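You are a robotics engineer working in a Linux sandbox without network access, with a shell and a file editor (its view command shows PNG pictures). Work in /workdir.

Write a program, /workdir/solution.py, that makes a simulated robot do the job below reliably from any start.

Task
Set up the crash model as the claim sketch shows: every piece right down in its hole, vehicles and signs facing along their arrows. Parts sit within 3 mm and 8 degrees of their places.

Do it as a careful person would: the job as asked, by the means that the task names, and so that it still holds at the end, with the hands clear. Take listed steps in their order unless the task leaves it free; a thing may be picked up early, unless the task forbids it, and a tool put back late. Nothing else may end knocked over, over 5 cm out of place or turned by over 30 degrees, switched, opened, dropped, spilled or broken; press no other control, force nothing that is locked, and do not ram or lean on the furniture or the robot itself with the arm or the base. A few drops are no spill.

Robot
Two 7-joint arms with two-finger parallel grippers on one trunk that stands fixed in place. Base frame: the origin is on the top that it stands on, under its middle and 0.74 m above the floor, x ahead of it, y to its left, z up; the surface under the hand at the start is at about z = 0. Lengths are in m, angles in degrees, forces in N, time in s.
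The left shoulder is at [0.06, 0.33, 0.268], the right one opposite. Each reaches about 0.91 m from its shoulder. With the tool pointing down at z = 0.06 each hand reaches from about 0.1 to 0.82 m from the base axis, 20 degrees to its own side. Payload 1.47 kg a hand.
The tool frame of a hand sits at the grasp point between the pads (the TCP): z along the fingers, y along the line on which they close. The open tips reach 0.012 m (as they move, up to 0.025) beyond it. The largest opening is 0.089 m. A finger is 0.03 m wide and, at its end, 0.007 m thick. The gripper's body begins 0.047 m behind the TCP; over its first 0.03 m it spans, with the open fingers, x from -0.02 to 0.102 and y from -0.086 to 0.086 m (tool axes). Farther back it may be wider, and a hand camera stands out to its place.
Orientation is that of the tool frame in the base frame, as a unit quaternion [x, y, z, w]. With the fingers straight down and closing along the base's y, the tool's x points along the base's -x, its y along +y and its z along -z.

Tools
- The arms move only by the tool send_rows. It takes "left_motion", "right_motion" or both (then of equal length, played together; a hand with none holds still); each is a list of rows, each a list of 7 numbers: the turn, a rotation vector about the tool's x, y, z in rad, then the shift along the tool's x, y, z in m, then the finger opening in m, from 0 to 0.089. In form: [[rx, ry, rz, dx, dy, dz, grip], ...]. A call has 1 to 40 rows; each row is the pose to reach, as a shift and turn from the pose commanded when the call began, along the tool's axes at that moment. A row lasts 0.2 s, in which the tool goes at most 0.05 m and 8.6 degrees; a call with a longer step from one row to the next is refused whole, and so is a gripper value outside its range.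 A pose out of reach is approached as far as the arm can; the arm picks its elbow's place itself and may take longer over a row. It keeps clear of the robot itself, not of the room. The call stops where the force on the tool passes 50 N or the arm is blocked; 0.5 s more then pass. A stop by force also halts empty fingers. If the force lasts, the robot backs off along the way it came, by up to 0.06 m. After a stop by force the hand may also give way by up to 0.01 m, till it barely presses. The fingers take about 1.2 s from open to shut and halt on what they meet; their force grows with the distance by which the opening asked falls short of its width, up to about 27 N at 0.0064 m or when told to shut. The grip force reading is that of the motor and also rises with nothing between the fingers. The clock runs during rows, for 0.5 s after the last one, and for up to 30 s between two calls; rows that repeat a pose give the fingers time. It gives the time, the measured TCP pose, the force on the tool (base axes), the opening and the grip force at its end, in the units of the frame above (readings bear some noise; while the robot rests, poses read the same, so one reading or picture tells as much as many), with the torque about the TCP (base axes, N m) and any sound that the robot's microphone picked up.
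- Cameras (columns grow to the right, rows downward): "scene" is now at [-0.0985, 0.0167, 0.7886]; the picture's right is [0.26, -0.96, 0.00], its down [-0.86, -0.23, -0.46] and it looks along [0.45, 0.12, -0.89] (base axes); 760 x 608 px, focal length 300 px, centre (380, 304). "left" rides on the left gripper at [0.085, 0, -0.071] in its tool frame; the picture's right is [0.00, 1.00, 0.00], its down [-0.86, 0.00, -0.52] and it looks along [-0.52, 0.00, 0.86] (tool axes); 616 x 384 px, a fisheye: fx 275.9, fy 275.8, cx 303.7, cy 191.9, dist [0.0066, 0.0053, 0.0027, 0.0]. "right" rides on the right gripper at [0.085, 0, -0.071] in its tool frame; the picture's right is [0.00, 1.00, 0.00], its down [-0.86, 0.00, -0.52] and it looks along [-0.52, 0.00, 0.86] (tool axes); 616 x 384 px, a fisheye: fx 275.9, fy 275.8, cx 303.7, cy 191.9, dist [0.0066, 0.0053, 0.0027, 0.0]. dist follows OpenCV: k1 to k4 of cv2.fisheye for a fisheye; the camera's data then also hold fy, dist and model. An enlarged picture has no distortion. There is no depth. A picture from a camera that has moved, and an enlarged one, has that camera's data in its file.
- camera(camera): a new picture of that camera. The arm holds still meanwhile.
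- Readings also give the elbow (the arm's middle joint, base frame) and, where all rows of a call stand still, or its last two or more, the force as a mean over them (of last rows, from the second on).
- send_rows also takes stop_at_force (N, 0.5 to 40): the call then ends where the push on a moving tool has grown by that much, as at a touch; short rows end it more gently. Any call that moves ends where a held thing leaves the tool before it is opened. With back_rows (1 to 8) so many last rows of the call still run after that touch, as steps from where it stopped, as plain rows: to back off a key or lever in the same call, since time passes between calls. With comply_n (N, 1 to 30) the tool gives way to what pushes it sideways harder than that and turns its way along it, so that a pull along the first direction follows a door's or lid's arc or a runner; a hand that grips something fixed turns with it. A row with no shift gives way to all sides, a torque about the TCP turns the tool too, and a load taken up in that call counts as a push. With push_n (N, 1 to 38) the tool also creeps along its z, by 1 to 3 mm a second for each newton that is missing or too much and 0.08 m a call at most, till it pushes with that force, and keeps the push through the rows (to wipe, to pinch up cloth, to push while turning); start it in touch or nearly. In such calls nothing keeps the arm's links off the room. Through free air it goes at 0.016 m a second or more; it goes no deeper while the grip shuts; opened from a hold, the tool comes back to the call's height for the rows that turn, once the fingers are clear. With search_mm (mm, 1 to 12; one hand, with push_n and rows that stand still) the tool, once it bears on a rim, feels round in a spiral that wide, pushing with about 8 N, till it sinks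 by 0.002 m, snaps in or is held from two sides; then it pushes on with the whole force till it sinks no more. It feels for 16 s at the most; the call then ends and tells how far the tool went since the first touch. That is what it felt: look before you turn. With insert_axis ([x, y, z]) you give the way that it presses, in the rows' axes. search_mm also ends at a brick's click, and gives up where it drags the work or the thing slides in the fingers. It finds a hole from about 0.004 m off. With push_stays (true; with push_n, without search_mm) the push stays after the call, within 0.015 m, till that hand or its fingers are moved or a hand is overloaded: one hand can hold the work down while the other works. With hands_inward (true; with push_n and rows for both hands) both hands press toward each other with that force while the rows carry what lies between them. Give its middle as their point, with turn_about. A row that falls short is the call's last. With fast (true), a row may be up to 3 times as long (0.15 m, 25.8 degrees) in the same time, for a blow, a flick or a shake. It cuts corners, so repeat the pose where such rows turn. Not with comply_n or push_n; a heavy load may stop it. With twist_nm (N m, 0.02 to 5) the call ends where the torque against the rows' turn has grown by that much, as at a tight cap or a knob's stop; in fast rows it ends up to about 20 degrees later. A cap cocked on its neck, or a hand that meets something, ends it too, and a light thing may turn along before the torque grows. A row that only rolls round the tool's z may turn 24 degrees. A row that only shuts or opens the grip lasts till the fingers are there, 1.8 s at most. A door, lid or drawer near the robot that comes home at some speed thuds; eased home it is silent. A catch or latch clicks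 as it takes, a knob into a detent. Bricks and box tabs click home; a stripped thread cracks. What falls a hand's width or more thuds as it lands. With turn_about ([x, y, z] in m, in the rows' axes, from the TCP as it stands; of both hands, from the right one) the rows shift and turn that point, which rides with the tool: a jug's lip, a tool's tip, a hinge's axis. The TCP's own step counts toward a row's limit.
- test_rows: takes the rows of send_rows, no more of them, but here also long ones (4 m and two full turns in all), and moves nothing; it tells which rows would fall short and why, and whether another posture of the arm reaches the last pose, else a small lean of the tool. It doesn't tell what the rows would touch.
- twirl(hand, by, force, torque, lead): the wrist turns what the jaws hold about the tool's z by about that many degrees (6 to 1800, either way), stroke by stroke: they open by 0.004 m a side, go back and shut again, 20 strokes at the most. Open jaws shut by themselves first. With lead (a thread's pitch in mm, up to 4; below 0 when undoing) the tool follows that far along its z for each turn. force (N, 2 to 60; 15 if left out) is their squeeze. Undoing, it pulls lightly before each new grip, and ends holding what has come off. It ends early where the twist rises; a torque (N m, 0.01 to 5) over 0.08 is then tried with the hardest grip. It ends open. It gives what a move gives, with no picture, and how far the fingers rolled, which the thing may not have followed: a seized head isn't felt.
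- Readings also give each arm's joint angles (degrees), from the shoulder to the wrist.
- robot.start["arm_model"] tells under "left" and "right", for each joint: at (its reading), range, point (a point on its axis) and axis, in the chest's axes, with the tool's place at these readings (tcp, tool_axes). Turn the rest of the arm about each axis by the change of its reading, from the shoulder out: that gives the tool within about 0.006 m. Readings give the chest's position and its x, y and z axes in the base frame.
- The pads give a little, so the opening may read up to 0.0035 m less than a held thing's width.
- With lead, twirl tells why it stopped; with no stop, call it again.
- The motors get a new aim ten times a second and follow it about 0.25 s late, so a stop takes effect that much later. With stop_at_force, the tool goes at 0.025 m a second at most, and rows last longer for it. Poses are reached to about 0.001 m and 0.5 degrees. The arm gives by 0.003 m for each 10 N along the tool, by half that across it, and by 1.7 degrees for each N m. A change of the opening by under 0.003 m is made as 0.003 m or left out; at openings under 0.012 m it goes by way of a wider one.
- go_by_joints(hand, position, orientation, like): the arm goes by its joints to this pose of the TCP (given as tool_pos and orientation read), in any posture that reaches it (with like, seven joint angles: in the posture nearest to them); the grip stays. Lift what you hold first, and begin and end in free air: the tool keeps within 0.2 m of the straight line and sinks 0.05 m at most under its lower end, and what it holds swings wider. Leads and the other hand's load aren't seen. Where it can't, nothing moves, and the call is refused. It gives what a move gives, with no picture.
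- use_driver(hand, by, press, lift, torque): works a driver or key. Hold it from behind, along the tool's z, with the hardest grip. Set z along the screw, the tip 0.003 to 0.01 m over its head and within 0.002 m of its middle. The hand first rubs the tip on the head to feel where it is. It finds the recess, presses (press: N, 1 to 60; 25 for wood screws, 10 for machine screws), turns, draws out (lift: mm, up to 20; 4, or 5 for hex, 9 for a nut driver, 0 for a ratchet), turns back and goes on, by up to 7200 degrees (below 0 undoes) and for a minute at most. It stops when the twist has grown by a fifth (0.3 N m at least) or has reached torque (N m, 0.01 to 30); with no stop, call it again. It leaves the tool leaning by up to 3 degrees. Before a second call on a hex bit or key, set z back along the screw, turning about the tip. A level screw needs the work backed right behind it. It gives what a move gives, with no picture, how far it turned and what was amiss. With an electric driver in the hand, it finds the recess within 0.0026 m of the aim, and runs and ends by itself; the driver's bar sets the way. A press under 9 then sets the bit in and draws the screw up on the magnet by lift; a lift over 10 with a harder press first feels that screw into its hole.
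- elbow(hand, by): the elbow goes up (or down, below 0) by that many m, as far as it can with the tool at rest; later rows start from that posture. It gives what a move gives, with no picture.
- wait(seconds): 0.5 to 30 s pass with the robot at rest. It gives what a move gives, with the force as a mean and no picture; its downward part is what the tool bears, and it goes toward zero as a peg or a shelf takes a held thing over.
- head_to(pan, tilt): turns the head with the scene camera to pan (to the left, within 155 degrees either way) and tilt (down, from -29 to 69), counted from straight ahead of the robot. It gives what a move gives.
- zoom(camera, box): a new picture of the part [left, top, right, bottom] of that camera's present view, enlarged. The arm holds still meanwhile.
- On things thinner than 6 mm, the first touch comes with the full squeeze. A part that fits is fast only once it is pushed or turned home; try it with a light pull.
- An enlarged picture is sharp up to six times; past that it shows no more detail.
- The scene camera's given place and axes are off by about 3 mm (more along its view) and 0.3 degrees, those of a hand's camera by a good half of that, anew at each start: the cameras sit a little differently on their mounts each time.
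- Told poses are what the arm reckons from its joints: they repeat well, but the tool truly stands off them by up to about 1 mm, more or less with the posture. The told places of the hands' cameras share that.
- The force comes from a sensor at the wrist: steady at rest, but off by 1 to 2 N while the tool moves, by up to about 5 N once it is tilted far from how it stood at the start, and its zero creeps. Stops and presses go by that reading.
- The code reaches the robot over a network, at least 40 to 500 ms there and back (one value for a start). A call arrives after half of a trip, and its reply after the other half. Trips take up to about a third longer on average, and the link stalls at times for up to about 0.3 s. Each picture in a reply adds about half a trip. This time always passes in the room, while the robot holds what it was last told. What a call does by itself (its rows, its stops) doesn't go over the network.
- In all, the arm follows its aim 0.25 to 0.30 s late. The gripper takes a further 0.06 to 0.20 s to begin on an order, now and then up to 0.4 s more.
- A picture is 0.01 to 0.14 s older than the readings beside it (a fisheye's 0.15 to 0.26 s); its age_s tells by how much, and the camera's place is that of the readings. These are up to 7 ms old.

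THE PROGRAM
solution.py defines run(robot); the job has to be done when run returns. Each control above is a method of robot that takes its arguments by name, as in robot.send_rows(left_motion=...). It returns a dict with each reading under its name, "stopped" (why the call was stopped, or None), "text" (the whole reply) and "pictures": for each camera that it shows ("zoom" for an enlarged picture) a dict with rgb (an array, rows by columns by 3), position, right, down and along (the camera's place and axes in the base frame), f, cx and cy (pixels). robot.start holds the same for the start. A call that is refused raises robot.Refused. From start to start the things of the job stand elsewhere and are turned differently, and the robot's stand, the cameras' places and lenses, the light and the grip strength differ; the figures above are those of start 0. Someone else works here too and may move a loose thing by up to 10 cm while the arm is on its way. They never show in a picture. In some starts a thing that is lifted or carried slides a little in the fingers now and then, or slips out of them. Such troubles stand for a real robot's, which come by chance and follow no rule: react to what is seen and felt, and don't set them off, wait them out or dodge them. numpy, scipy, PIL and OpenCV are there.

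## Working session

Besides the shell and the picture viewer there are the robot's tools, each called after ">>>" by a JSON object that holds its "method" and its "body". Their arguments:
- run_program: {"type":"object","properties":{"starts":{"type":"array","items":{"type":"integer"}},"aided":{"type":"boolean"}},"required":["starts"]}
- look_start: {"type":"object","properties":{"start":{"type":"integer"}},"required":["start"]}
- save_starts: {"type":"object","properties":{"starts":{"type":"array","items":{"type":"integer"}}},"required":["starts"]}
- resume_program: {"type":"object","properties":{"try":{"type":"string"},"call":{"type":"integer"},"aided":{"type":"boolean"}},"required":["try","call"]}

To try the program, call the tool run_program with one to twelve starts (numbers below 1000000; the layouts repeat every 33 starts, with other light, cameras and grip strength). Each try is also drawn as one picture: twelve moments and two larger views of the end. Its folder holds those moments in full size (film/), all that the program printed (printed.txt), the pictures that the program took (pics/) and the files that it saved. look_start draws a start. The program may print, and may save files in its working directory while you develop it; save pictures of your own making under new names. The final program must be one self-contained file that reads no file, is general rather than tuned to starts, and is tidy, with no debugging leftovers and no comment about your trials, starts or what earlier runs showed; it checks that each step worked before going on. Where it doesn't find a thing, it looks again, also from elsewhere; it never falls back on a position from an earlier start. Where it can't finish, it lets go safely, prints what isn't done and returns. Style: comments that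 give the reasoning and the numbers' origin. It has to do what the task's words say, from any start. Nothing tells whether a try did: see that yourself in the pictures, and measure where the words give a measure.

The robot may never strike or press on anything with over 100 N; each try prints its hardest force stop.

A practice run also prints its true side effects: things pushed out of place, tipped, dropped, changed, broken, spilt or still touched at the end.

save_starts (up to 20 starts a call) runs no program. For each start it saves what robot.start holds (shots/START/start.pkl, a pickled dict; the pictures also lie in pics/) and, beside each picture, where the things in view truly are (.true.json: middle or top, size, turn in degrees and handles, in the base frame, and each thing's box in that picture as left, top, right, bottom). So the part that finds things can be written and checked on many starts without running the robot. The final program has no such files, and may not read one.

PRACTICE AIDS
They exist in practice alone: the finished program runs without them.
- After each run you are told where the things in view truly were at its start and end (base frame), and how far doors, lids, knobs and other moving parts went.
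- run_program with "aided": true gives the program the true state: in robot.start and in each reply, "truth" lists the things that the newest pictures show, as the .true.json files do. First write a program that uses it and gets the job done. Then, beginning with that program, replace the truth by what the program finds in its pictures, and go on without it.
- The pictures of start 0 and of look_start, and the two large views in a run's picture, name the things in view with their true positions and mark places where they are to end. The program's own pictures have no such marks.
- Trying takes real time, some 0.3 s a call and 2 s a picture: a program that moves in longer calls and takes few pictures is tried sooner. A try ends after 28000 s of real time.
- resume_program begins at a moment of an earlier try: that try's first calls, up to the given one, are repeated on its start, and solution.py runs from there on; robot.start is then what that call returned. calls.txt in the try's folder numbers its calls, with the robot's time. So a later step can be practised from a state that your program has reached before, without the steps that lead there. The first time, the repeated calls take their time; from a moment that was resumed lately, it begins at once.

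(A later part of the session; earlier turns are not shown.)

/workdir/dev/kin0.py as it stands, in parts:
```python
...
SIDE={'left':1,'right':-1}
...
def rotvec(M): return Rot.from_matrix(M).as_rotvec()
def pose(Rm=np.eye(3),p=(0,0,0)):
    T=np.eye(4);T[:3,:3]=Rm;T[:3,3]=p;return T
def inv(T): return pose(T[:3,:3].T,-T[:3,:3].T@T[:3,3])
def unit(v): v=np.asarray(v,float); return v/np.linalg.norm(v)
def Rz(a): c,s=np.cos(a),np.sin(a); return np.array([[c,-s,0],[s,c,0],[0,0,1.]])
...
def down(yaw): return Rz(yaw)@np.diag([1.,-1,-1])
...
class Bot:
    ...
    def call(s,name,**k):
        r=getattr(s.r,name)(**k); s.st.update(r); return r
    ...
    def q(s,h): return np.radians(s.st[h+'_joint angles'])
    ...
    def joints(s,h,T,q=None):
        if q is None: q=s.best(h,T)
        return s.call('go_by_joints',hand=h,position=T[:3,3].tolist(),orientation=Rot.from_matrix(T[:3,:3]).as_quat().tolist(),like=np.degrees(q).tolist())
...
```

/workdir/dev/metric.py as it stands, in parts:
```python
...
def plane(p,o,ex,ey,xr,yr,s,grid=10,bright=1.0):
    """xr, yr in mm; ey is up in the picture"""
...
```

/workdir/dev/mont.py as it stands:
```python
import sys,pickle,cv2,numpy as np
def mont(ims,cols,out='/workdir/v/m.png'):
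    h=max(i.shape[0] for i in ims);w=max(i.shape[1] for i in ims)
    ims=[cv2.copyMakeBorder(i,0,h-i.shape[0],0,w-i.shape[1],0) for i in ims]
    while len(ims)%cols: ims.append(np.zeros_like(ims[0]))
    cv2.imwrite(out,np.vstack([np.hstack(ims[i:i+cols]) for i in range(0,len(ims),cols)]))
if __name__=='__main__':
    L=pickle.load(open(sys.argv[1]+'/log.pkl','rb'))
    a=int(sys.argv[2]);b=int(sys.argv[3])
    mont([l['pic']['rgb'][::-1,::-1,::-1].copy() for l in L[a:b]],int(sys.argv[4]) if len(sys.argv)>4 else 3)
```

```bash
cd /workdir; for s in 0 6; do echo == $s; grep -v "^hover\|^back" runs/008_start$s/log.txt | cut -c1-420; done
```

```text
== 0
above                  t=10.1 [ 374.8 -142.8  159.7] F [0.1, 0.2, 0.1] M [-0.04, 0.0, 0.01] gap 0.0483 1.5 | None | {"right joints allow a turn about the tool's z of": [50.0, -340.0]}
down                   t=11.3 [ 375.6 -143.6   84.4] F [0.2, 0.2, 0.1] M [-0.04, 0.03, 0.0] gap 0.0208 0.1 | None | {"right joints allow a turn about the tool's z of": [50.0, -300.0]}
fix                    t=12.2 [ 373.7 -142.8   84.2] F [0.0, -0.1, 0.1] M [0.02, 0.01, -0.01] gap 0.0208 0.0 | None | {"right joints allow a turn about the tool's z of": [50.0, -300.0]}
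close                  t=13.7 [ 375.5 -143.6   85.4] F [-0.1, -0.3, -0.2] M [0.04, -0.01, -0.01] gap 0.0049 25.7 | None | {"right joints allow a turn about the tool's z of": [50.0, -300.0]}
pull4                  t=15.4 [ 375.8 -143.3   87.9] F [-0.1, -2.3, 0.5] M [-0.19, -0.03, 0.01] gap 0.0049 25.2 | None | {"right joints allow a turn about the tool's z of": [50.0, -300.0]}
up                     t=16.6 [ 373.8 -142.6  161.4] F [0.0, -0.1, 0.4] M [0.01, -0.01, -0.01] gap 0.0049 25.4 | None | {"right joints allow a turn about the tool's z of": [50.0, -340.0]}
--- test 0 0 0 0 seat z would be 86.6
touch                  t=24.0 [279.7  47.3  94.2] F [-0.1, -0.4, 0.6] M [-0.05, -0.03, 0.0] gap 0.0049 25.8 | stopped in row 6 (right hand): the force on the tool changed by as much as was asked; the commanded pose now lies on the row's line, as far along as the tool got | {"right joints allow a turn about the tool's z of": [20.0, -330.0], 'stopped in row 6 (right hand)': "the force on the tool changed by as much as 
--- test 1 0 0 0 seat z would be 86.6
touch                  t=30.0 [281.4  48.7  94.4] F [0.0, 0.0, 0.3] M [0.01, 0.0, -0.01] gap 0.0049 25.5 | stopped in row 6 (right hand): the force on the tool changed by as much as was asked; the commanded pose now lies on the row's line, as far along as the tool got | {"right joints allow a turn about the tool's z of": [20.0, -330.0], 'stopped in row 6 (right hand)': "the force on the tool changed by as much as was
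--- test -1 0 0 0 seat z would be 86.6
touch                  t=35.3 [279.8  48.8  94.5] F [0.2, -0.4, 0.7] M [0.03, 0.03, 0.0] gap 0.0049 25.9 | stopped in row 6 (right hand): the force on the tool changed by as much as was asked; the commanded pose now lies on the row's line, as far along as the tool got | {"right joints allow a turn about the tool's z of": [20.0, -330.0], 'stopped in row 6 (right hand)': "the force on the tool changed by as much as was
--- test 0 1 0 0 seat z would be 86.6
touch                  t=40.5 [280.8  49.2  94.3] F [0.0, -0.3, 0.9] M [0.02, 0.02, 0.0] gap 0.0049 25.8 | stopped in row 6 (right hand): the force on the tool changed by as much as was asked; the commanded pose now lies on the row's line, as far along as the tool got | {"right joints allow a turn about the tool's z of": [20.0, -330.0], 'stopped in row 6 (right hand)': "the force on the tool changed by as much as was
--- test 0 -1 0 0 seat z would be 86.6
touch                  t=45.7 [279.6  46.8  93.6] F [0.0, -0.4, 0.5] M [-0.01, 0.0, 0.0] gap 0.0049 25.2 | stopped in row 5 (right hand): the force on the tool changed by as much as was asked; the commanded pose now lies on the row's line, as far along as the tool got | {"right joints allow a turn about the tool's z of": [20.0, -330.0], 'stopped in row 5 (right hand)': "the force on the tool changed by as much as was
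--- test 2 0 0 0 seat z would be 86.6
touch                  t=51.1 [282.7  49.   94.5] F [-0.1, -0.2, 0.6] M [0.02, -0.01, 0.0] gap 0.0049 25.5 | stopped in row 6 (right hand): the force on the tool changed by as much as was asked; the commanded pose now lies on the row's line, as far along as the tool got | {"right joints allow a turn about the tool's z of": [20.0, -330.0], 'stopped in row 6 (right hand)': "the force on the tool changed by as much as w
--- test -2 0 0 0 seat z would be 86.6
touch                  t=56.3 [278.2  47.9  94.4] F [0.1, 0.1, 0.6] M [0.02, 0.01, -0.01] gap 0.0049 25.4 | stopped in row 6 (right hand): the force on the tool changed by as much as was asked; the commanded pose now lies on the row's line, as far along as the tool got | {"right joints allow a turn about the tool's z of": [20.0, -330.0], 'stopped in row 6 (right hand)': "the force on the tool changed by as much as wa
--- test 0 2 0 0 seat z would be 86.6
touch                  t=61.8 [279.4  49.9  94.5] F [-0.1, -0.3, 0.8] M [0.01, 0.0, 0.0] gap 0.0049 25.4 | stopped in row 6 (right hand): the force on the tool changed by as much as was asked; the commanded pose now lies on the row's line, as far along as the tool got | {"right joints allow a turn about the tool's z of": [20.0, -330.0], 'stopped in row 6 (right hand)': "the force on the tool changed by as much as was
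--- test 0 -2 0 0 seat z would be 86.6
touch                  t=68.0 [280.3  45.9  85.5] F [0.2, -0.2, 1.0] M [-0.01, 0.01, 0.0] gap 0.0049 25.4 | stopped in row 9 (right hand): the force on the tool changed by as much as was asked; the commanded pose now lies on the row's line, as far along as the tool got | {"right joints allow a turn about the tool's z of": [20.0, -330.0], 'stopped in row 9 (right hand)': "the force on the tool changed by as much as wa
--- test 0 0 4 0 seat z would be 86.6
touch                  t=73.5 [280.   48.4  94.4] F [-0.1, -0.3, 1.0] M [0.02, 0.01, 0.0] gap 0.0049 25.3 | stopped in row 6 (right hand): the force on the tool changed by as much as was asked; the commanded pose now lies on the row's line, as far along as the tool got | {"right joints allow a turn about the tool's z of": [30.0, -320.0], 'stopped in row 6 (right hand)': "the force on the tool changed by as much as wa
--- test 0 0 8 0 seat z would be 86.6
touch                  t=78.8 [280.1  48.2  94.3] F [-0.2, 0.1, 0.8] M [-0.02, -0.01, 0.01] gap 0.0049 25.5 | stopped in row 6 (right hand): the force on the tool changed by as much as was asked; the commanded pose now lies on the row's line, as far along as the tool got | {"right joints allow a turn about the tool's z of": [30.0, -320.0], 'stopped in row 6 (right hand)': "the force on the tool changed by as much as 
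--- test 0 0 14 0 seat z would be 86.6
touch                  t=83.9 [279.7  48.5  94.3] F [0.0, -0.3, 0.9] M [0.01, 0.0, -0.01] gap 0.0049 25.9 | stopped in row 5 (right hand): the force on the tool changed by as much as was asked; the commanded pose now lies on the row's line, as far along as the tool got | {"right joints allow a turn about the tool's z of": [40.0, -310.0], 'stopped in row 5 (right hand)': "the force on the tool changed by as much as wa
== 6
above                  t=10.6 [ 374.9 -143.   160.5] F [0.1, -0.1, -0.1] M [0.0, 0.02, 0.01] gap 0.0208 0.0 | None | {"right joints allow a turn about the tool's z of": [60.0, -340.0]}
down                   t=11.7 [ 375.5 -143.    84.9] F [0.2, 0.1, 0.1] M [-0.02, 0.02, 0.01] gap 0.0208 0.0 | None | {"right joints allow a turn about the tool's z of": [50.0, -300.0]}
fix                    t=12.6 [ 375.  -143.1   84.3] F [0.1, 0.1, 0.1] M [-0.03, 0.02, 0.0] gap 0.0208 0.0 | None | {"right joints allow a turn about the tool's z of": [50.0, -300.0]}
close                  t=14.1 [ 373.9 -143.3   84. ] F [0.4, -0.2, 0.1] M [0.03, 0.02, 0.0] gap 0.0048 20.8 | None | {"right joints allow a turn about the tool's z of": [50.0, -300.0]}
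pull4                  t=15.8 [ 375.6 -143.    89. ] F [0.1, -0.2, 0.1] M [0.02, 0.0, 0.0] gap 0.0048 20.9 | None | {"right joints allow a turn about the tool's z of": [50.0, -300.0]}
up                     t=17.0 [ 374.9 -142.7  159.7] F [0.4, -0.1, -0.4] M [0.01, 0.06, 0.0] gap 0.0048 20.3 | None | {"right joints allow a turn about the tool's z of": [60.0, -340.0]}
--- test 0 0 0 1 seat z would be 86.6
search                 t=39.2 [279.8  45.5  83.1] F [0.5, 2.0, 6.9] M [0.09, -0.01, -0.01] gap 0.0048 20.3 | None | {'left_mean force': [0.22, 0.07, -0.3], 'right_mean force': [0.34, -0.38, 7.49], "right joints allow a turn about the tool's z of": [20.0, -330.0], 'the right tool went since the first touch': [-0.0006, -0.0029, -0.0027]}
--- test 2 0 0 1 seat z would be 86.6
search                 t=55.6 [278.5  43.4  82.4] F [0.2, 0.1, 0.8] M [0.0, 0.04, 0.0] gap 0.0051 20.4 | stopped in row 3 (right hand): it sank and bears again, or is held from two sides; the commanded pose is now the measured one | {'left_mean force': [0.23, 0.15, -0.22], 'right_mean force': [-0.31, -0.41, 7.33], "right joints allow a turn about the tool's z of": [20.0, -330.0], 'the right tool went since the first 
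--- test 0 3 0 1 seat z would be 86.6
search                 t=70.0 [278.6  46.1  81.3] F [0.0, -0.3, 1.1] M [0.0, 0.08, 0.0] gap 0.0048 20.7 | stopped in row 3 (right hand): it sank and bears again, or is held from two sides; the commanded pose is now the measured one | {'left_mean force': [0.22, 0.19, -0.16], 'right_mean force': [0.4, -0.52, 7.33], "right joints allow a turn about the tool's z of": [20.0, -330.0], 'the right tool went since the first t
--- test -3 -2 0 1 seat z would be 86.6
search                 t=79.4 [279.6  46.8  80.7] F [0.4, 0.1, 1.2] M [0.02, 0.04, 0.0] gap 0.0048 19.9 | stopped in row 3 (right hand): it sank and bears again, or is held from two sides; the commanded pose is now the measured one | {'left_mean force': [0.13, 0.14, -0.05], 'right_mean force': [-0.08, -0.71, 6.58], "right joints allow a turn about the tool's z of": [20.0, -330.0], 'the right tool went since the first
--- test 1 1 5 1 seat z would be 86.6
search                 t=95.3 [278.7  45.2  83.5] F [1.0, 1.2, -1.2] M [0.04, -0.01, -0.07] gap 0.0048 20.4 | stopped in row 3 (right hand): it sank and bears again, or is held from two sides; the commanded pose is now the measured one | {'left_mean force': [0.1, 0.15, 0.08], 'right_mean force': [0.14, 0.03, 7.5], "right joints allow a turn about the tool's z of": [20.0, -330.0], 'the right tool went since the first 
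--- test 1 1 10 1 seat z would be 86.6
search                 t=116.8 [282.6  43.   85.7] F [-7.4, 3.8, 7.3] M [0.23, 0.51, 0.0] gap 0.0051 20.7 | None | {'left_mean force': [0.12, 0.08, 0.07], 'right_mean force': [0.34, -0.28, 7.8], "right joints allow a turn about the tool's z of": [30.0, -320.0], 'the right tool went since the first touch': [0.0019, -0.0075, -0.0033]}
```

```bash
cd /workdir; for s in 16 19; do echo == $s; sed -e "s/\"right joints allow[^]]*\],\?//; s/'left_mean force[^]]*\],//; s/; the commanded pose[^|]*|//; s/'stopped in row.*//" runs/008_start$s/log.txt | grep -v "^back"| sed 's/  */ /g' | cut -c1-250; done; grep hover runs/008_start0/log.txt | cut -c23-60
```

```text
== 16
above t=8.0 [ 447.7 -339.9 160.6] F [-0.2, 0.0, 0.2] M [0.0, -0.02, 0.0] gap 0.0441 0.1 | None | {}
down t=9.5 [ 447.3 -340.3 38.8] F [-0.2, -0.1, 0.2] M [0.02, -0.03, 0.01] gap 0.0441 0.2 | None | {}
fix t=10.3 [ 447.1 -340.4 38.7] F [-0.3, -0.1, 0.1] M [0.01, -0.04, 0.0] gap 0.0441 0.1 | None | {}
close t=11.7 [ 446.9 -339.7 38.4] F [-0.4, 0.0, 0.1] M [-0.01, -0.03, 0.0] gap 0.0259 28.2 | None | {}
pull4 t=13.3 [ 447.4 -339.2 42.6] F [-0.2, 0.3, -0.4] M [-0.04, -0.03, 0.0] gap 0.0259 27.6 | None | {}
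up t=14.5 [ 446.6 -341.3 160.3] F [0.1, 0.2, -0.5] M [-0.03, 0.01, 0.0] gap 0.0259 28.1 | None | {}
--- test 0 0 0 0 seat z would be 49.7
hover t=18.0 [320.1 87.5 62.3] F [-0.1, 0.2, -0.8] M [-0.03, -0.01, 0.0] gap 0.0259 28.0 | None | {}
touch t=20.3 [319.5 86.8 49.6] F [-0.5, 0.4, -0.1] M [0.0, -0.07, 0.02] gap 0.0259 27.6 | stopped in row 8 (right hand): the force on the tool changed by as much as was asked { 
--- test 1 1 0 0 seat z would be 49.7
hover t=23.2 [321. 88.5 62.5] F [-0.2, 0.1, -0.7] M [-0.01, -0.04, 0.0] gap 0.0259 28.3 | None | {}
touch t=24.7 [320.3 88.3 57.7] F [-1.0, 0.0, -0.2] M [-0.04, -0.06, 0.0] gap 0.0259 27.8 | stopped in row 5 (right hand): the force on the tool changed by as much as was asked { 
--- test 0 0 0 2 seat z would be 49.7
hover t=27.4 [320.4 87.5 63.2] F [-0.2, 0.2, -0.6] M [-0.02, -0.02, 0.0] gap 0.0259 27.8 | None | {}
push t=30.2 [319.3 86.9 49.8] F [-1.8, -1.8, 9.6] M [-0.13, -0.26, -0.06] gap 0.0259 27.9 | None | { 'right_mean force': [-0.5, -0.43, 4.77], }
--- test 1.5 0 0 2 seat z would be 49.7
hover t=33.1 [321. 87.1 62.8] F [-0.1, 0.0, -0.6] M [0.01, -0.03, 0.0] gap 0.0259 28.2 | None | {}
push t=35.9 [323.3 88.1 58.7] F [-0.8, 0.1, 8.0] M [0.01, -0.07, 0.0] gap 0.0259 27.4 | None | { 'right_mean force': [-0.85, -0.26, 6.81], }
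--- test 0 -1.5 0 2 seat z would be 49.7
hover t=40.0 [319.4 85.3 62.4] F [-0.3, 0.2, -0.1] M [-0.03, -0.05, 0.0] gap 0.0259 28.0 | None | {}
push t=42.8 [319.6 86.8 49.8] F [-1.3, 0.4, 7.3] M [-0.11, -0.22, 0.0] gap 0.0259 27.7 | None | { 'right_mean force': [-1.35, 0.59, 4.37], }
--- test 3 0 0 1 seat z would be 49.7
hover t=45.7 [322.7 87.1 63.3] F [-0.1, 0.0, -0.4] M [0.01, -0.02, 0.0] gap 0.0259 28.1 | None | {}
search t=52.9 [319.1 87.1 49.4] F [-0.4, -0.1, 0.9] M [-0.04, -0.07, 0.0] gap 0.0259 27.7 | stopped in row 3 (right hand): it sank and bears again, or is held from two sides { 'right_mean force': [-0.26, -0.44, 6.82], 'the right tool went since the f
--- test 0 -3 0 1 seat z would be 49.7
hover t=55.8 [319.7 83.6 62.2] F [-0.1, -0.1, -0.3] M [0.01, -0.02, 0.0] gap 0.0259 28.0 | None | {}
search t=74.4 [319. 83.4 49.1] F [0.9, 0.2, 7.6] M [-0.1, -0.17, 0.01] gap 0.0259 27.8 | None | { 'right_mean force': [-0.83, 0.72, 7.31], 'the right tool went since the first touch': [-0.0004, -0.0032, -0.0002]}
--- test 1 1 5 1 seat z would be 49.7
hover t=77.3 [320.6 87.1 62.1] F [0.0, 0.2, -0.1] M [-0.03, 0.0, 0.01] gap 0.0259 28.1 | None | {}
search t=86.9 [316.2 87.4 58.2] F [-0.9, 1.0, 3.9] M [0.08, -0.04, 0.01] gap 0.0259 28.4 | None | { 'right_mean force': [0.34, -0.76, 7.38], 'the right tool went since the first touch': [-0.0061, -0.002, 0.0]}
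== 19
above t=10.1 [ 315. -200.1 159.8] F [-0.2, 0.0, 0.0] M [0.0, -0.03, 0.0] gap 0.03 0.0 | None | {}
down t=11.3 [ 315.2 -199.7 79.3] F [0.0, 0.1, 0.3] M [0.0, -0.03, 0.01] gap 0.03 0.1 | None | {}
fix t=12.2 [ 315.1 -199.8 79.2] F [0.0, 0.0, 0.0] M [0.0, -0.01, 0.01] gap 0.03 0.1 | None | {}
close t=13.5 [ 315.1 -200.4 79.3] F [0.0, 0.6, 0.8] M [0.02, -0.09, -0.01] gap 0.0139 21.5 | None | {}
pull4 t=14.9 [ 314.9 -200.6 82.1] F [-0.2, 0.2, -0.3] M [0.0, -0.07, 0.0] gap 0.0139 22.3 | None | {}
up t=16.0 [ 314. -199.7 159.4] F [-0.1, 0.2, -0.4] M [-0.04, 0.0, -0.01] gap 0.0139 21.9 | None | {}
--- test 0 0 0 0 seat z would be 80.9
hover t=19.8 [280.2 47.9 93.8] F [-0.2, 0.1, -0.4] M [-0.02, -0.04, 0.0] gap 0.0139 21.8 | None | {}
touch t=22.2 [280.2 48.4 81.1] F [-0.7, -0.3, 0.2] M [0.02, -0.08, 0.0] gap 0.0139 21.7 | stopped in row 8 (right hand): the force on the tool changed by as much as was asked { 
--- test 1 1 0 2 seat z would be 80.9
hover t=25.3 [280.6 49.3 93.5] F [-0.2, 0.2, -0.5] M [-0.02, -0.03, 0.0] gap 0.0139 22.3 | None | {}
push t=28.1 [280.8 49.2 80.5] F [-0.7, 0.2, 6.7] M [0.01, 0.02, 0.01] gap 0.0139 22.0 | None | { 'right_mean force': [-1.0, -0.31, 4.77], }
--- test 0 0 6 2 seat z would be 80.9
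hover t=31.1 [279.7 48.6 93.9] F [-0.1, 0.1, -0.6] M [-0.01, -0.02, -0.01] gap 0.0139 21.6 | None | {}
push t=34.0 [280.1 49.7 86.5] F [-0.9, 0.3, 8.3] M [-0.02, -0.04, -0.06] gap 0.0139 21.9 | None | { 'right_mean force': [-1.0, -0.03, 6.77], }
--- test 0 0 12 2 seat z would be 80.9
hover t=36.8 [280.6 49.7 97.4] F [0.1, 0.2, 4.8] M [0.0, -0.09, -0.01] gap 0.0 15.6 | None | {}
push t=39.6 [281.4 49.8 97.2] F [0.4, 0.7, 8.6] M [0.01, -0.06, 0.0] gap 0.0 16.4 | None | { 'right_mean force': [0.31, 0.82, 8.39], }
--- test 3 0 0 1 seat z would be 80.9
hover t=42.5 [283. 49.8 97. ] F [-3.5, 0.7, 23.9] M [-0.04, 0.12, 0.08] gap 0.0 16.1 | None | {}
search t=44.2 [283.3 47.5 97.4] F [-0.4, 0.0, -0.3] M [0.01, -0.07, -0.01] gap 0.0 17.2 | stopped in row 3 (right hand): the held thing left the tool { 'right_mean force': [-1.15, 2.58, 12.49], 'the right tool went since the first touch': [0.0003, -0
--- test 0 -3 0 1 seat z would be 80.9
hover t=46.9 [281.3 46.5 97.2] F [1.5, 0.4, 15.2] M [0.06, -0.06, -0.03] gap 0.0 16.0 | None | {}
search t=63.7 [283. 45.2 97.4] F [-0.7, 1.3, 7.7] M [0.06, -0.07, 0.0] gap 0.0 17.6 | None | { 'right_mean force': [-0.3, 1.29, 7.89], 'the right tool went since the first touch': [0.0018, -0.0013, 0.0002]}
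--- test 1 1 6 1 seat z would be 80.9
hover t=66.3 [281.8 49.5 97. ] F [1.8, -2.3, 24.0] M [-0.04, -0.1, -0.08] gap 0.0 15.7 | None | {}
search t=83.1 [283.9 53.4 97.6] F [-1.0, -1.6, 9.0] M [-0.11, -0.07, 0.0] gap 0.0 17.4 | None | { 'right_mean force': [-0.32, -1.41, 8.24], 'the right tool went since the first touch': [0.0018, 0.0034, 0.0006]}
 t=22.1 [279.4  48.8  99.9] F [0.1, -0
 t=28.1 [280.1  48.3  98.7] F [0.3, 0.
 t=33.4 [279.4  48.6  99.7] F [0.0, 0.
 t=38.7 [280.7  48.9  99.5] F [-0.2, -
 t=43.9 [279.8  47.   99.3] F [0.1, -0
 t=49.2 [281.7  47.6  99.3] F [0.0, -0
 t=54.5 [278.   48.1  99.3] F [0.1, -0
 t=59.8 [279.2  50.2 100.1] F [-0.1, -
 t=65.1 [279.7  46.9 100.4] F [0.2, 0.
 t=71.6 [280.2  47.7  99.8] F [0.1, -0
 t=76.8 [280.   48.1  99.3] F [-0.2, 0
 t=82.1 [280.   47.7  99.4] F [0.0, -0
```

```bash
cd /workdir; cat > /tmp/r.py <<'EOF'
import sys; sys.path.insert(0,'/workdir/dev')
from kin0 import *
from mont import mont
def g(s): return pickle.load(open(f'/workdir/runs/008_start{s}/log.pkl','rb'))
im=lambda l: cv2.resize(l['pic']['rgb'][::-1,::-1,::-1],None,fx=0.6,fy=0.6,interpolation=cv2.INTER_AREA)
mont([im(l) for l in [g(0)[i] for i in (0,1,9)]+[g(6)[i] for i in (1,6)]+[g(16)[i] for i in (0,1,8)]+[g(19)[i] for i in (1,7)]],5)
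EOF
python3 /tmp/r.py
```

```text
(no output)
```

View /workdir/v/m.png

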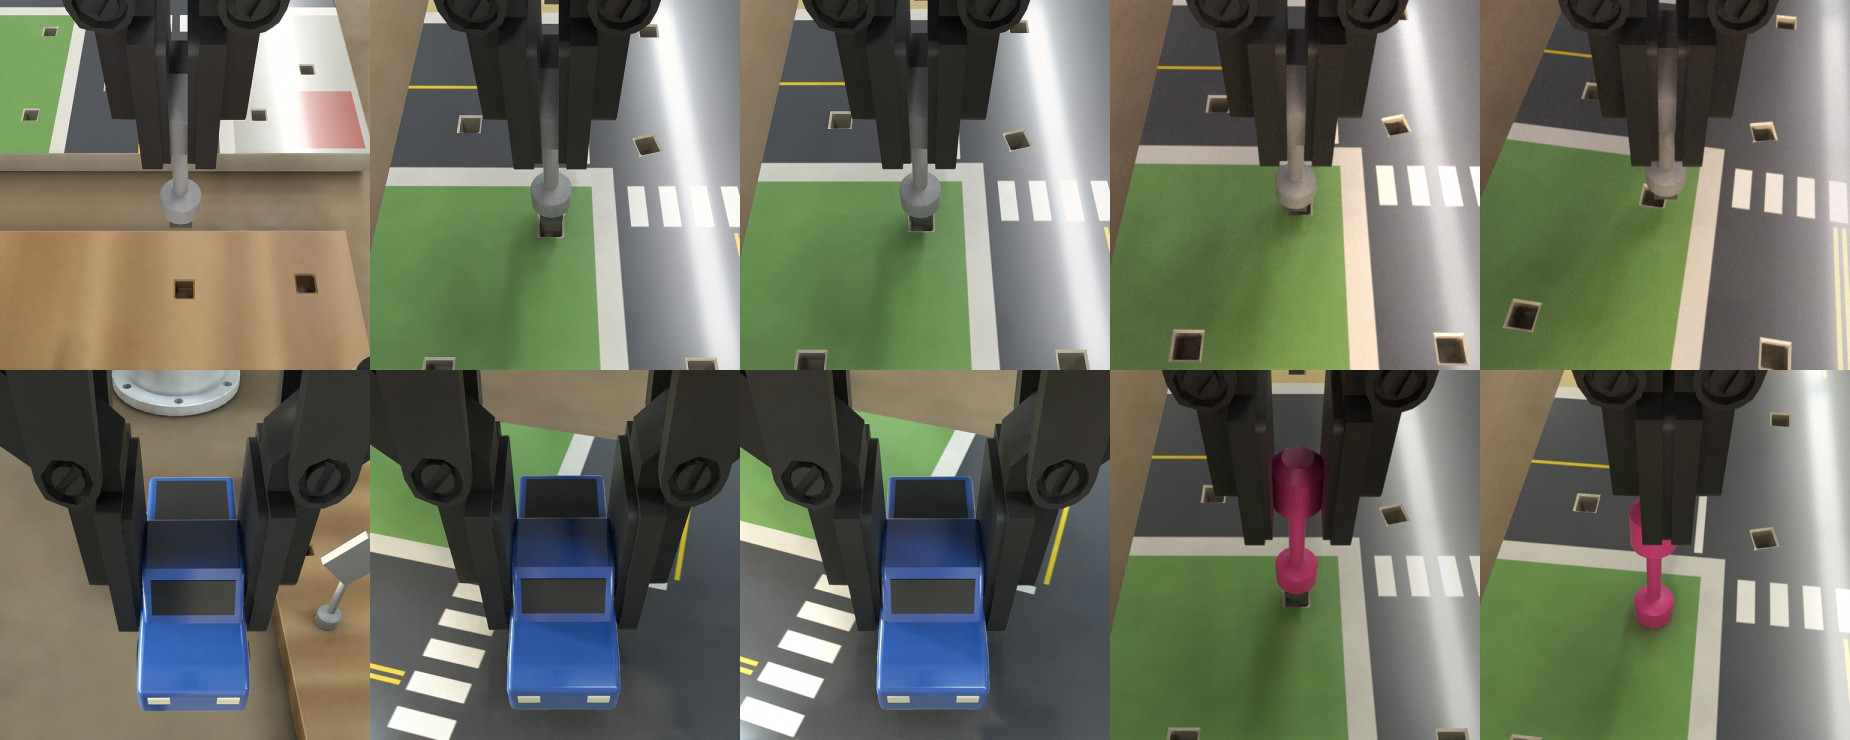

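```bash
cd /workdir; cat > dev/e5.py <<'EOF'
def run(robot):
    b=Bot(robot); F=open('log.txt','w'); h='right'
    def say(*a): print(*a,file=F,flush=True)
    C=pose(down(np.radians(90)),[0.33,0.0,0.15]); 
    b.joints('left',pose(down(0),[0.3,0.55,0.3])); b.joints(h,C)
    def err(tag):
        T=b.T(h); say('%-14s t=%.1f'%(tag,b.st['time_s']),((T[:3,3]-C[:3,3])*1000).round(1),np.degrees(rotvec(T[:3,:3]@C[:3,:3].T)).round(2),np.degrees(b.q(h)).round(1),b.st['stopped'])
    def go(T,n=1,hold=0,**k):
        nonlocal C
        D=inv(C)@T; rv=rotvec(D[:3,:3])
        b.call('send_rows',right_motion=[list(rv*min(1,(i+1)/n))+list(D[:3,3]*min(1,(i+1)/n))+[0.089] for i in range(n+hold)],**k); C=T
    def sh(d,a=0): return pose(Rz(np.radians(a))@C[:3,:3],C[:3,3]+np.array(d)/1000)
    err('joints')
    for i in range(3): go(C); err('zero')
    b.call('wait',seconds=1); err('wait')
    for i in range(4): go(sh([0.5,0,0])); err('x+.5')
    for i in range(4): go(sh([-0.5,0,0])); err('x-.5')
    for i in range(3): go(sh([0,0,-4]),2); err('z-4')
    for i in range(2): go(sh([0,0,40]),1); err('z+40')
    for i in range(2): go(sh([0,0,-40]),1,2); err('z-40 hold2')
    go(sh([0,-280,0]),2,fast=True); err('fast y-280')
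    go(C); err('zero')
    go(sh([0,280,0]),3,1,fast=True); err('fast y+280')
    go(sh([0,0,0],-92),4); err('roll 92')
    go(sh([0,-200,0],92),4,fast=True); err('roll+move fast')
    go(sh([0,200,0],-32),5); err('roll+move')
    T=sh([0,-200,0],32); b.joints(h,T); C=T; err('joints')
    T=sh([0,0,30]); b.joints(h,T); C=T; err('joints small')
    T=sh([0,0,0],-170); b.joints(h,T); C=T; err('joints 170')
EOF
cat dev/kin0.py dev/e5.py > solution.py
```

```text
(no output)
```

>>> {"method": "run_program", "body": {"starts": [0]}}

```text
start 0: the program ran to its end; ended at 44 s after 30 calls; force stops 0; side effects: none; picture: runs/009_start0/film.png
truly, at the start (base frame, m): model pickup middle [0.224, -0.329, 0.018], turned -170.0 degrees; model car middle [0.082, 0.164, 0.016], turned -158.0 degrees; model bus middle [0.453, 0.381, 0.023], turned 13.0 degrees; model van middle [0.353, -0.333, 0.019], turned -89.0 degrees; model barrel middle [0.161, 0.576, 0.016], turned -118.0 degrees; model barrel middle [0.176, -0.159, 0.016], turned -60.0 degrees; impact marker middle [0.315, -0.2, 0.04], turned -90.0 degrees; stop sign middle [0.375, -0.143, 0.046], turned -90.0 degrees; stop sign middle [0.345, 0.361, 0.046], turned -97.0 degrees; speed limit sign middle [0.358, 0.471, 0.046], turned -97.0 degrees; school sign middle [0.484, -0.238, 0.039], turned -153.0 degrees; model street lamp middle [0.435, -0.198, 0.05], turned -90.0 degrees; model tree middle [0.431, -0.338, 0.035], turned -89.0 degrees; model tree middle [0.46, 0.336, 0.035], turned 63.0 degrees; model piece holder middle [0.34, -0.195, 0.009], turned -90.0 degrees; claim sketch middle [0.621, -0.105, 0.133], turned -90.0 degrees
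truly, at the end (base frame, m): model pickup middle [0.224, -0.329, 0.018], turned -170.0 degrees; model car middle [0.082, 0.164, 0.016], turned -158.0 degrees; model bus middle [0.453, 0.381, 0.023], turned 13.0 degrees; model van middle [0.353, -0.333, 0.019], turned -89.0 degrees; model barrel middle [0.161, 0.576, 0.016], turned -118.0 degrees; model barrel middle [0.176, -0.159, 0.016], turned -60.0 degrees; impact marker middle [0.315, -0.2, 0.04], turned -90.0 degrees; stop sign middle [0.375, -0.143, 0.046], turned -90.0 degrees; stop sign middle [0.345, 0.361, 0.046], turned -97.0 degrees; speed limit sign middle [0.358, 0.471, 0.046], turned -97.0 degrees; school sign middle [0.484, -0.238, 0.039], turned -153.0 degrees; model street lamp middle [0.435, -0.198, 0.05], turned -90.0 degrees; model tree middle [0.431, -0.338, 0.035], turned -89.0 degrees; model tree middle [0.46, 0.336, 0.035], turned 63.0 degrees; model piece holder middle [0.34, -0.195, 0.009], turned -90.0 degrees; claim sketch middle [0.621, -0.105, 0.133], turned -90.0 degrees
```

```bash
cd /workdir; sed 's/  */ /g' runs/009_start0/log.txt
```

```text
joints t=6.0 [-0.2 0.4 0.3] [-0.16 0. 0. ] [ 36.4 -2.2 14.3 133.1 0.6 49.2 -39.7] None
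zero t=6.9 [ 0. -0. 0.4] [-0.08 -0.08 0.08] [ 36.5 -2.3 14.2 133.1 0.6 49.2 -39.8] None
zero t=7.9 [ 0. -0. 0.4] [-0.16 0. 0.08] [ 36.5 -2.3 14.2 133.1 0.6 49.2 -39.8] None
zero t=8.8 [ 0. -0. 0.4] [-0.16 0. 0.08] [ 36.5 -2.3 14.2 133.1 0.6 49.2 -39.8] None
wait t=10.6 [ 0. -0. 0.4] [-0.16 0. 0.08] [ 36.5 -2.3 14.2 133.1 0.6 49.2 -39.8] None
x+.5 t=11.5 [-0.5 -0. 0.4] [-0.16 0. 0.08] [ 36.5 -2.3 14.2 133.1 0.6 49.2 -39.8] None
x+.5 t=12.5 [0.1 0.1 0.1] [-0.16 0. 0.08] [ 36.4 -2.1 14.2 133. 0.5 49.2 -39.9] None
x+.5 t=13.4 [-0.5 0.2 0.2] [-0.16 0. 0.08] [ 36.4 -2.1 14.2 133. 0.5 49.2 -39.9] None
x+.5 t=14.4 [0. 0.4 0.2] [-0.16 0. 0.08] [ 36.4 -2. 14.2 132.8 0.5 49.2 -39.9] None
x-.5 t=15.3 [0.4 0.5 0.2] [-0.16 0. 0.08] [ 36.4 -2. 14.2 132.8 0.5 49.2 -39.9] None
x-.5 t=16.3 [0. 0.3 0.2] [-0.08 -0.08 0.08] [ 36.4 -2.1 14.2 133. 0.5 49.2 -39.9] None
x-.5 t=17.3 [0.5 0.3 0.2] [-0.16 0. 0.08] [ 36.4 -2.1 14.2 133. 0.5 49.2 -39.9] None
x-.5 t=18.2 [0. 0.1 0.1] [-0.08 -0.08 0.08] [ 36.4 -2.3 14.2 133.2 0.6 49.1 -39.8] None
z-4 t=19.4 [ 0.1 0.1 -0.6] [-0.16 0. 0.08] [ 36.4 -1.8 14.3 133.4 0.4 48.4 -39.7] None
z-4 t=20.5 [0.2 0. 0.1] [-0.16 0. 0.08] [ 36.4 -1.4 14.3 133.7 0.3 47.8 -39.6] None
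z-4 t=21.7 [ 0.3 0. -0.2] [-0.16 0. 0.08] [ 36.4 -0.9 14.3 134. 0.1 47. -39.5] None
z+40 t=22.6 [0.1 0.6 0.5] [-0. -0.16 0.16] [ 36.3 -4.9 14.3 130.8 1.3 53.8 -40.4] None
z+40 t=23.6 [-0.5 -0.3 0. ] [-0.08 -0.08 0.16] [ 36.1 -7.9 14.1 127. 2. 60.6 -41. ] None
z-40 hold2 t=25.0 [-0.1 0.1 0.1] [-0.08 -0.08 0.16] [ 36. -4.8 14.5 130.8 1.4 54. -40.4] None
z-40 hold2 t=26.3 [-0.2 0.2 0.2] [-0.08 -0.08 0.16] [ 35.9 -1.1 14.8 134. 0.2 47.1 -39.5] None
fast y-280 t=27.6 [-0.5 0. 0. ] [ 0.24 -0.08 0.16] [ 16.6 -33.3 -6.6 162.5 -4.5 50.6 -76.1] None
zero t=28.6 [-0.4 0.2 0. ] [-0.24 -0.08 0.16] [ 16.6 -33.2 -6.3 162.4 -4.7 50.7 -75.9] None
fast y+280 t=30.1 [-0.8 0.3 -0.3] [-0.32 0. 0.16] [ 32.7 -1. 18.2 134. 0.2 47.2 -39.5] None
roll 92 t=31.7 [ 0.2 0.4 -0.3] [ 0. 0.23 -0.18] [ 31.3 -0.9 19.4 133.9 0.6 47.1 52.4] None
roll+move fast t=33.2 [-0.2 -0.2 -0.5] [ 0.32 -0.16 0.32] [ 30.7 -26.9 -5.4 158.4 -3. 48.3 -62.4] None
roll+move t=35.8 [ 0.2 -1. 0.4] [0. 0. 0.15] [ 36.3 -1.2 14.3 134.2 0.4 47. -7.8] None
joints t=38.6 [ 0.1 0.6 -0.1] [-0. 0.16 0. ] [ 24.7 -26.4 1.1 157.9 0.7 48.8 -64.8] None
joints small t=39.7 [-0.3 0.3 -0.1] [ 0.08 -0.08 0. ] [ 24.8 -30.1 1. 155.1 0.7 55. -64.8] None
joints 170 t=44.0 [0. 0.2 0.4] [ 0.09 -0.07 0.14] [ 23. -30.2 2.7 155.1 1.7 55. 104.2] None
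```

```bash
cd /workdir
cat > /tmp/r.py <<'EOF'
import sys,json; sys.path.insert(0,'/workdir/dev')
from kin0 import *
from mont import mont
from metric import *
def g(s): return pickle.load(open(f'/workdir/runs/007_start{s}/log.pkl','rb'))
def axial(l,zr,sc,w):
    t=l['thing']; c=np.array(t['centre']); p=l['pic']; d=unit(c-p['position'])
    best=None
    return c,d,t,p
ims=[]
def lying(l,az,zr,sc,w):
    t=l['thing']; c=np.array(t['centre']); p=l['pic']; d=unit(c-p['position']); tl=np.radians(t['tilt'])
    z=np.array([np.sin(tl)*np.cos(az),np.sin(tl)*np.sin(az),np.cos(tl)])
    return plane(p,c-z*(t['size'][2]/2-0.009),unit(np.cross(d,z)),z,(-w,w),zr,sc,5,1.4)
def axis_az(l,col):
    p=l['pic']; c=np.array(l['thing']['centre']); im=plane(p,c,[1,0,0],[0,1,0],(-40,40),(-40,40),3,0).astype(int)
    m=col(im); ys,xs=np.nonzero(m); X=np.stack([xs-120,120-ys],1)
    return X
A=g(3)[8]; X=axis_az(A,lambda im:(im[...,2]-im[...,0]>90)|(im.min(2)>190)); v=np.linalg.eigh(np.cov(X.T))[1][:,1]; v*=np.sign(v@X.mean(0)); ims.append(lying(A,np.arctan2(v[1],v[0]),(-13,30),16,12))
A=g(27)[2]; X=axis_az(A,lambda im:(im[...,1]-im[...,2]>15)); v=X.mean(0); ims.append(lying(A,np.arctan2(v[1],v[0]),(-14,64),8.82,20))
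A=g(4)[6]; t=A['thing']; c=np.array(t['centre']); ims.append(plane(A['pic'],c-[0,0,0.0085],unit(np.cross(c-A['pic']['position'],[0,0,1])),[0,0,1],(-12,12),(-13,30),16,5,1.4))
A=g(27)[1]; X=None
for az in np.radians(np.arange(0,360,2)):
    pass
ims.append(cv2.resize(np.rot90(A['pic']['rgb'][158:458,108:508,::-1],3).copy(),None,fx=1.7,fy=1.7))
h=min(i.shape[0] for i in ims); cv2.imwrite('/workdir/v/m.png',np.hstack([i[:h] for i in ims]))
# room
for s in (11,17):
    st=pickle.load(open(f'/workdir/shots/{s}/start.pkl','rb')); p=st['pictures']['scene']; yb={11:0.22,17:-0.18}[s]
    a=plane(p,[0,yb,0],[0,-1,0],[1,0,0],(-900,1000),(-250,950),0.45,100); cv2.imwrite(f'/tmp/room{s}.png',a)
a=plane(pickle.load(open(f'/workdir/shots/11/start.pkl','rb'))['pictures']['scene'],[0,0.22,0.15],[0,-1,0],[1,0,0],(400,1000),(-250,950),0.45,100)
cv2.imwrite('/workdir/v/m2.png',np.hstack([cv2.imread('/tmp/room11.png'),cv2.imread('/tmp/room17.png'),a]))
for s in range(8):
    st=pickle.load(open(f'/workdir/shots/{s}/start.pkl','rb'))
    for h in SIDE:
        p=st['pictures'][h]; T=pose(np.array(st['arm_model'][h]['tool_axes']).T,st[h+'_tool_pos']); C=pose(np.column_stack([p['right'],p['down'],p['along']]),p['position']); D=inv(T)@C; print(s,h,D[:3,3]*1000,D[:3,2],p['f'],p['cx'],p['cy'])
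EOF
python3 /tmp/r.py
```

```text
0 left [ 85.0584   0.8433 -70.9507] [-0.5182  0.0006  0.8552] 275.9 303.7 191.9
0 right [ 85.251   -0.0101 -70.0597] [-0.5182  0.0005  0.8553] 275.9 303.7 191.9
1 left [ 85.6284  -0.0257 -70.8658] [-0.5174  0.0005  0.8557] 275.9 303.7 191.9
1 right [ 85.0789  -0.0193 -70.4256] [-0.5175  0.0008  0.8557] 275.9 303.7 191.9
2 left [ 84.6142   0.0578 -70.7831] [-0.5177 -0.0002  0.8556] 275.9 303.7 191.9
2 right [ 85.0297  -0.3072 -70.2849] [-0.5172  0.0001  0.8559] 275.9 303.7 191.9
3 left [ 85.5226   0.1933 -70.695 ] [-0.5175 -0.0011  0.8558] 275.9 303.7 191.9
3 right [ 85.1457   0.0967 -70.3878] [-0.5173 -0.0011  0.8558] 275.9 303.7 191.9
4 left [ 85.8929  -0.3858 -71.1087] [-0.5162  0.0001  0.8566] 275.9 303.7 191.9
4 right [ 85.3774  -0.0247 -70.2062] [-0.516  -0.0003  0.8566] 275.9 303.7 191.9
5 left [ 85.7074  -0.4628 -70.8913] [-0.5182 -0.0008  0.8552] 275.9 303.7 191.9
5 right [ 85.2283  -0.2146 -70.1657] [-0.518  -0.0012  0.8554] 275.9 303.7 191.9
6 left [ 84.8782  -0.3917 -70.8065] [-0.518  -0.0002  0.8554] 275.9 303.7 191.9
6 right [ 84.9089  -0.1056 -70.2105] [-0.518  -0.0003  0.8555] 275.9 303.7 191.9
7 left [ 84.743    0.6528 -70.8482] [-0.5169 -0.0003  0.856 ] 275.9 303.7 191.9
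7 right [ 84.7579   0.0322 -70.3509] [-0.517  -0.0003  0.856 ] 275.9 303.7 191.9
```

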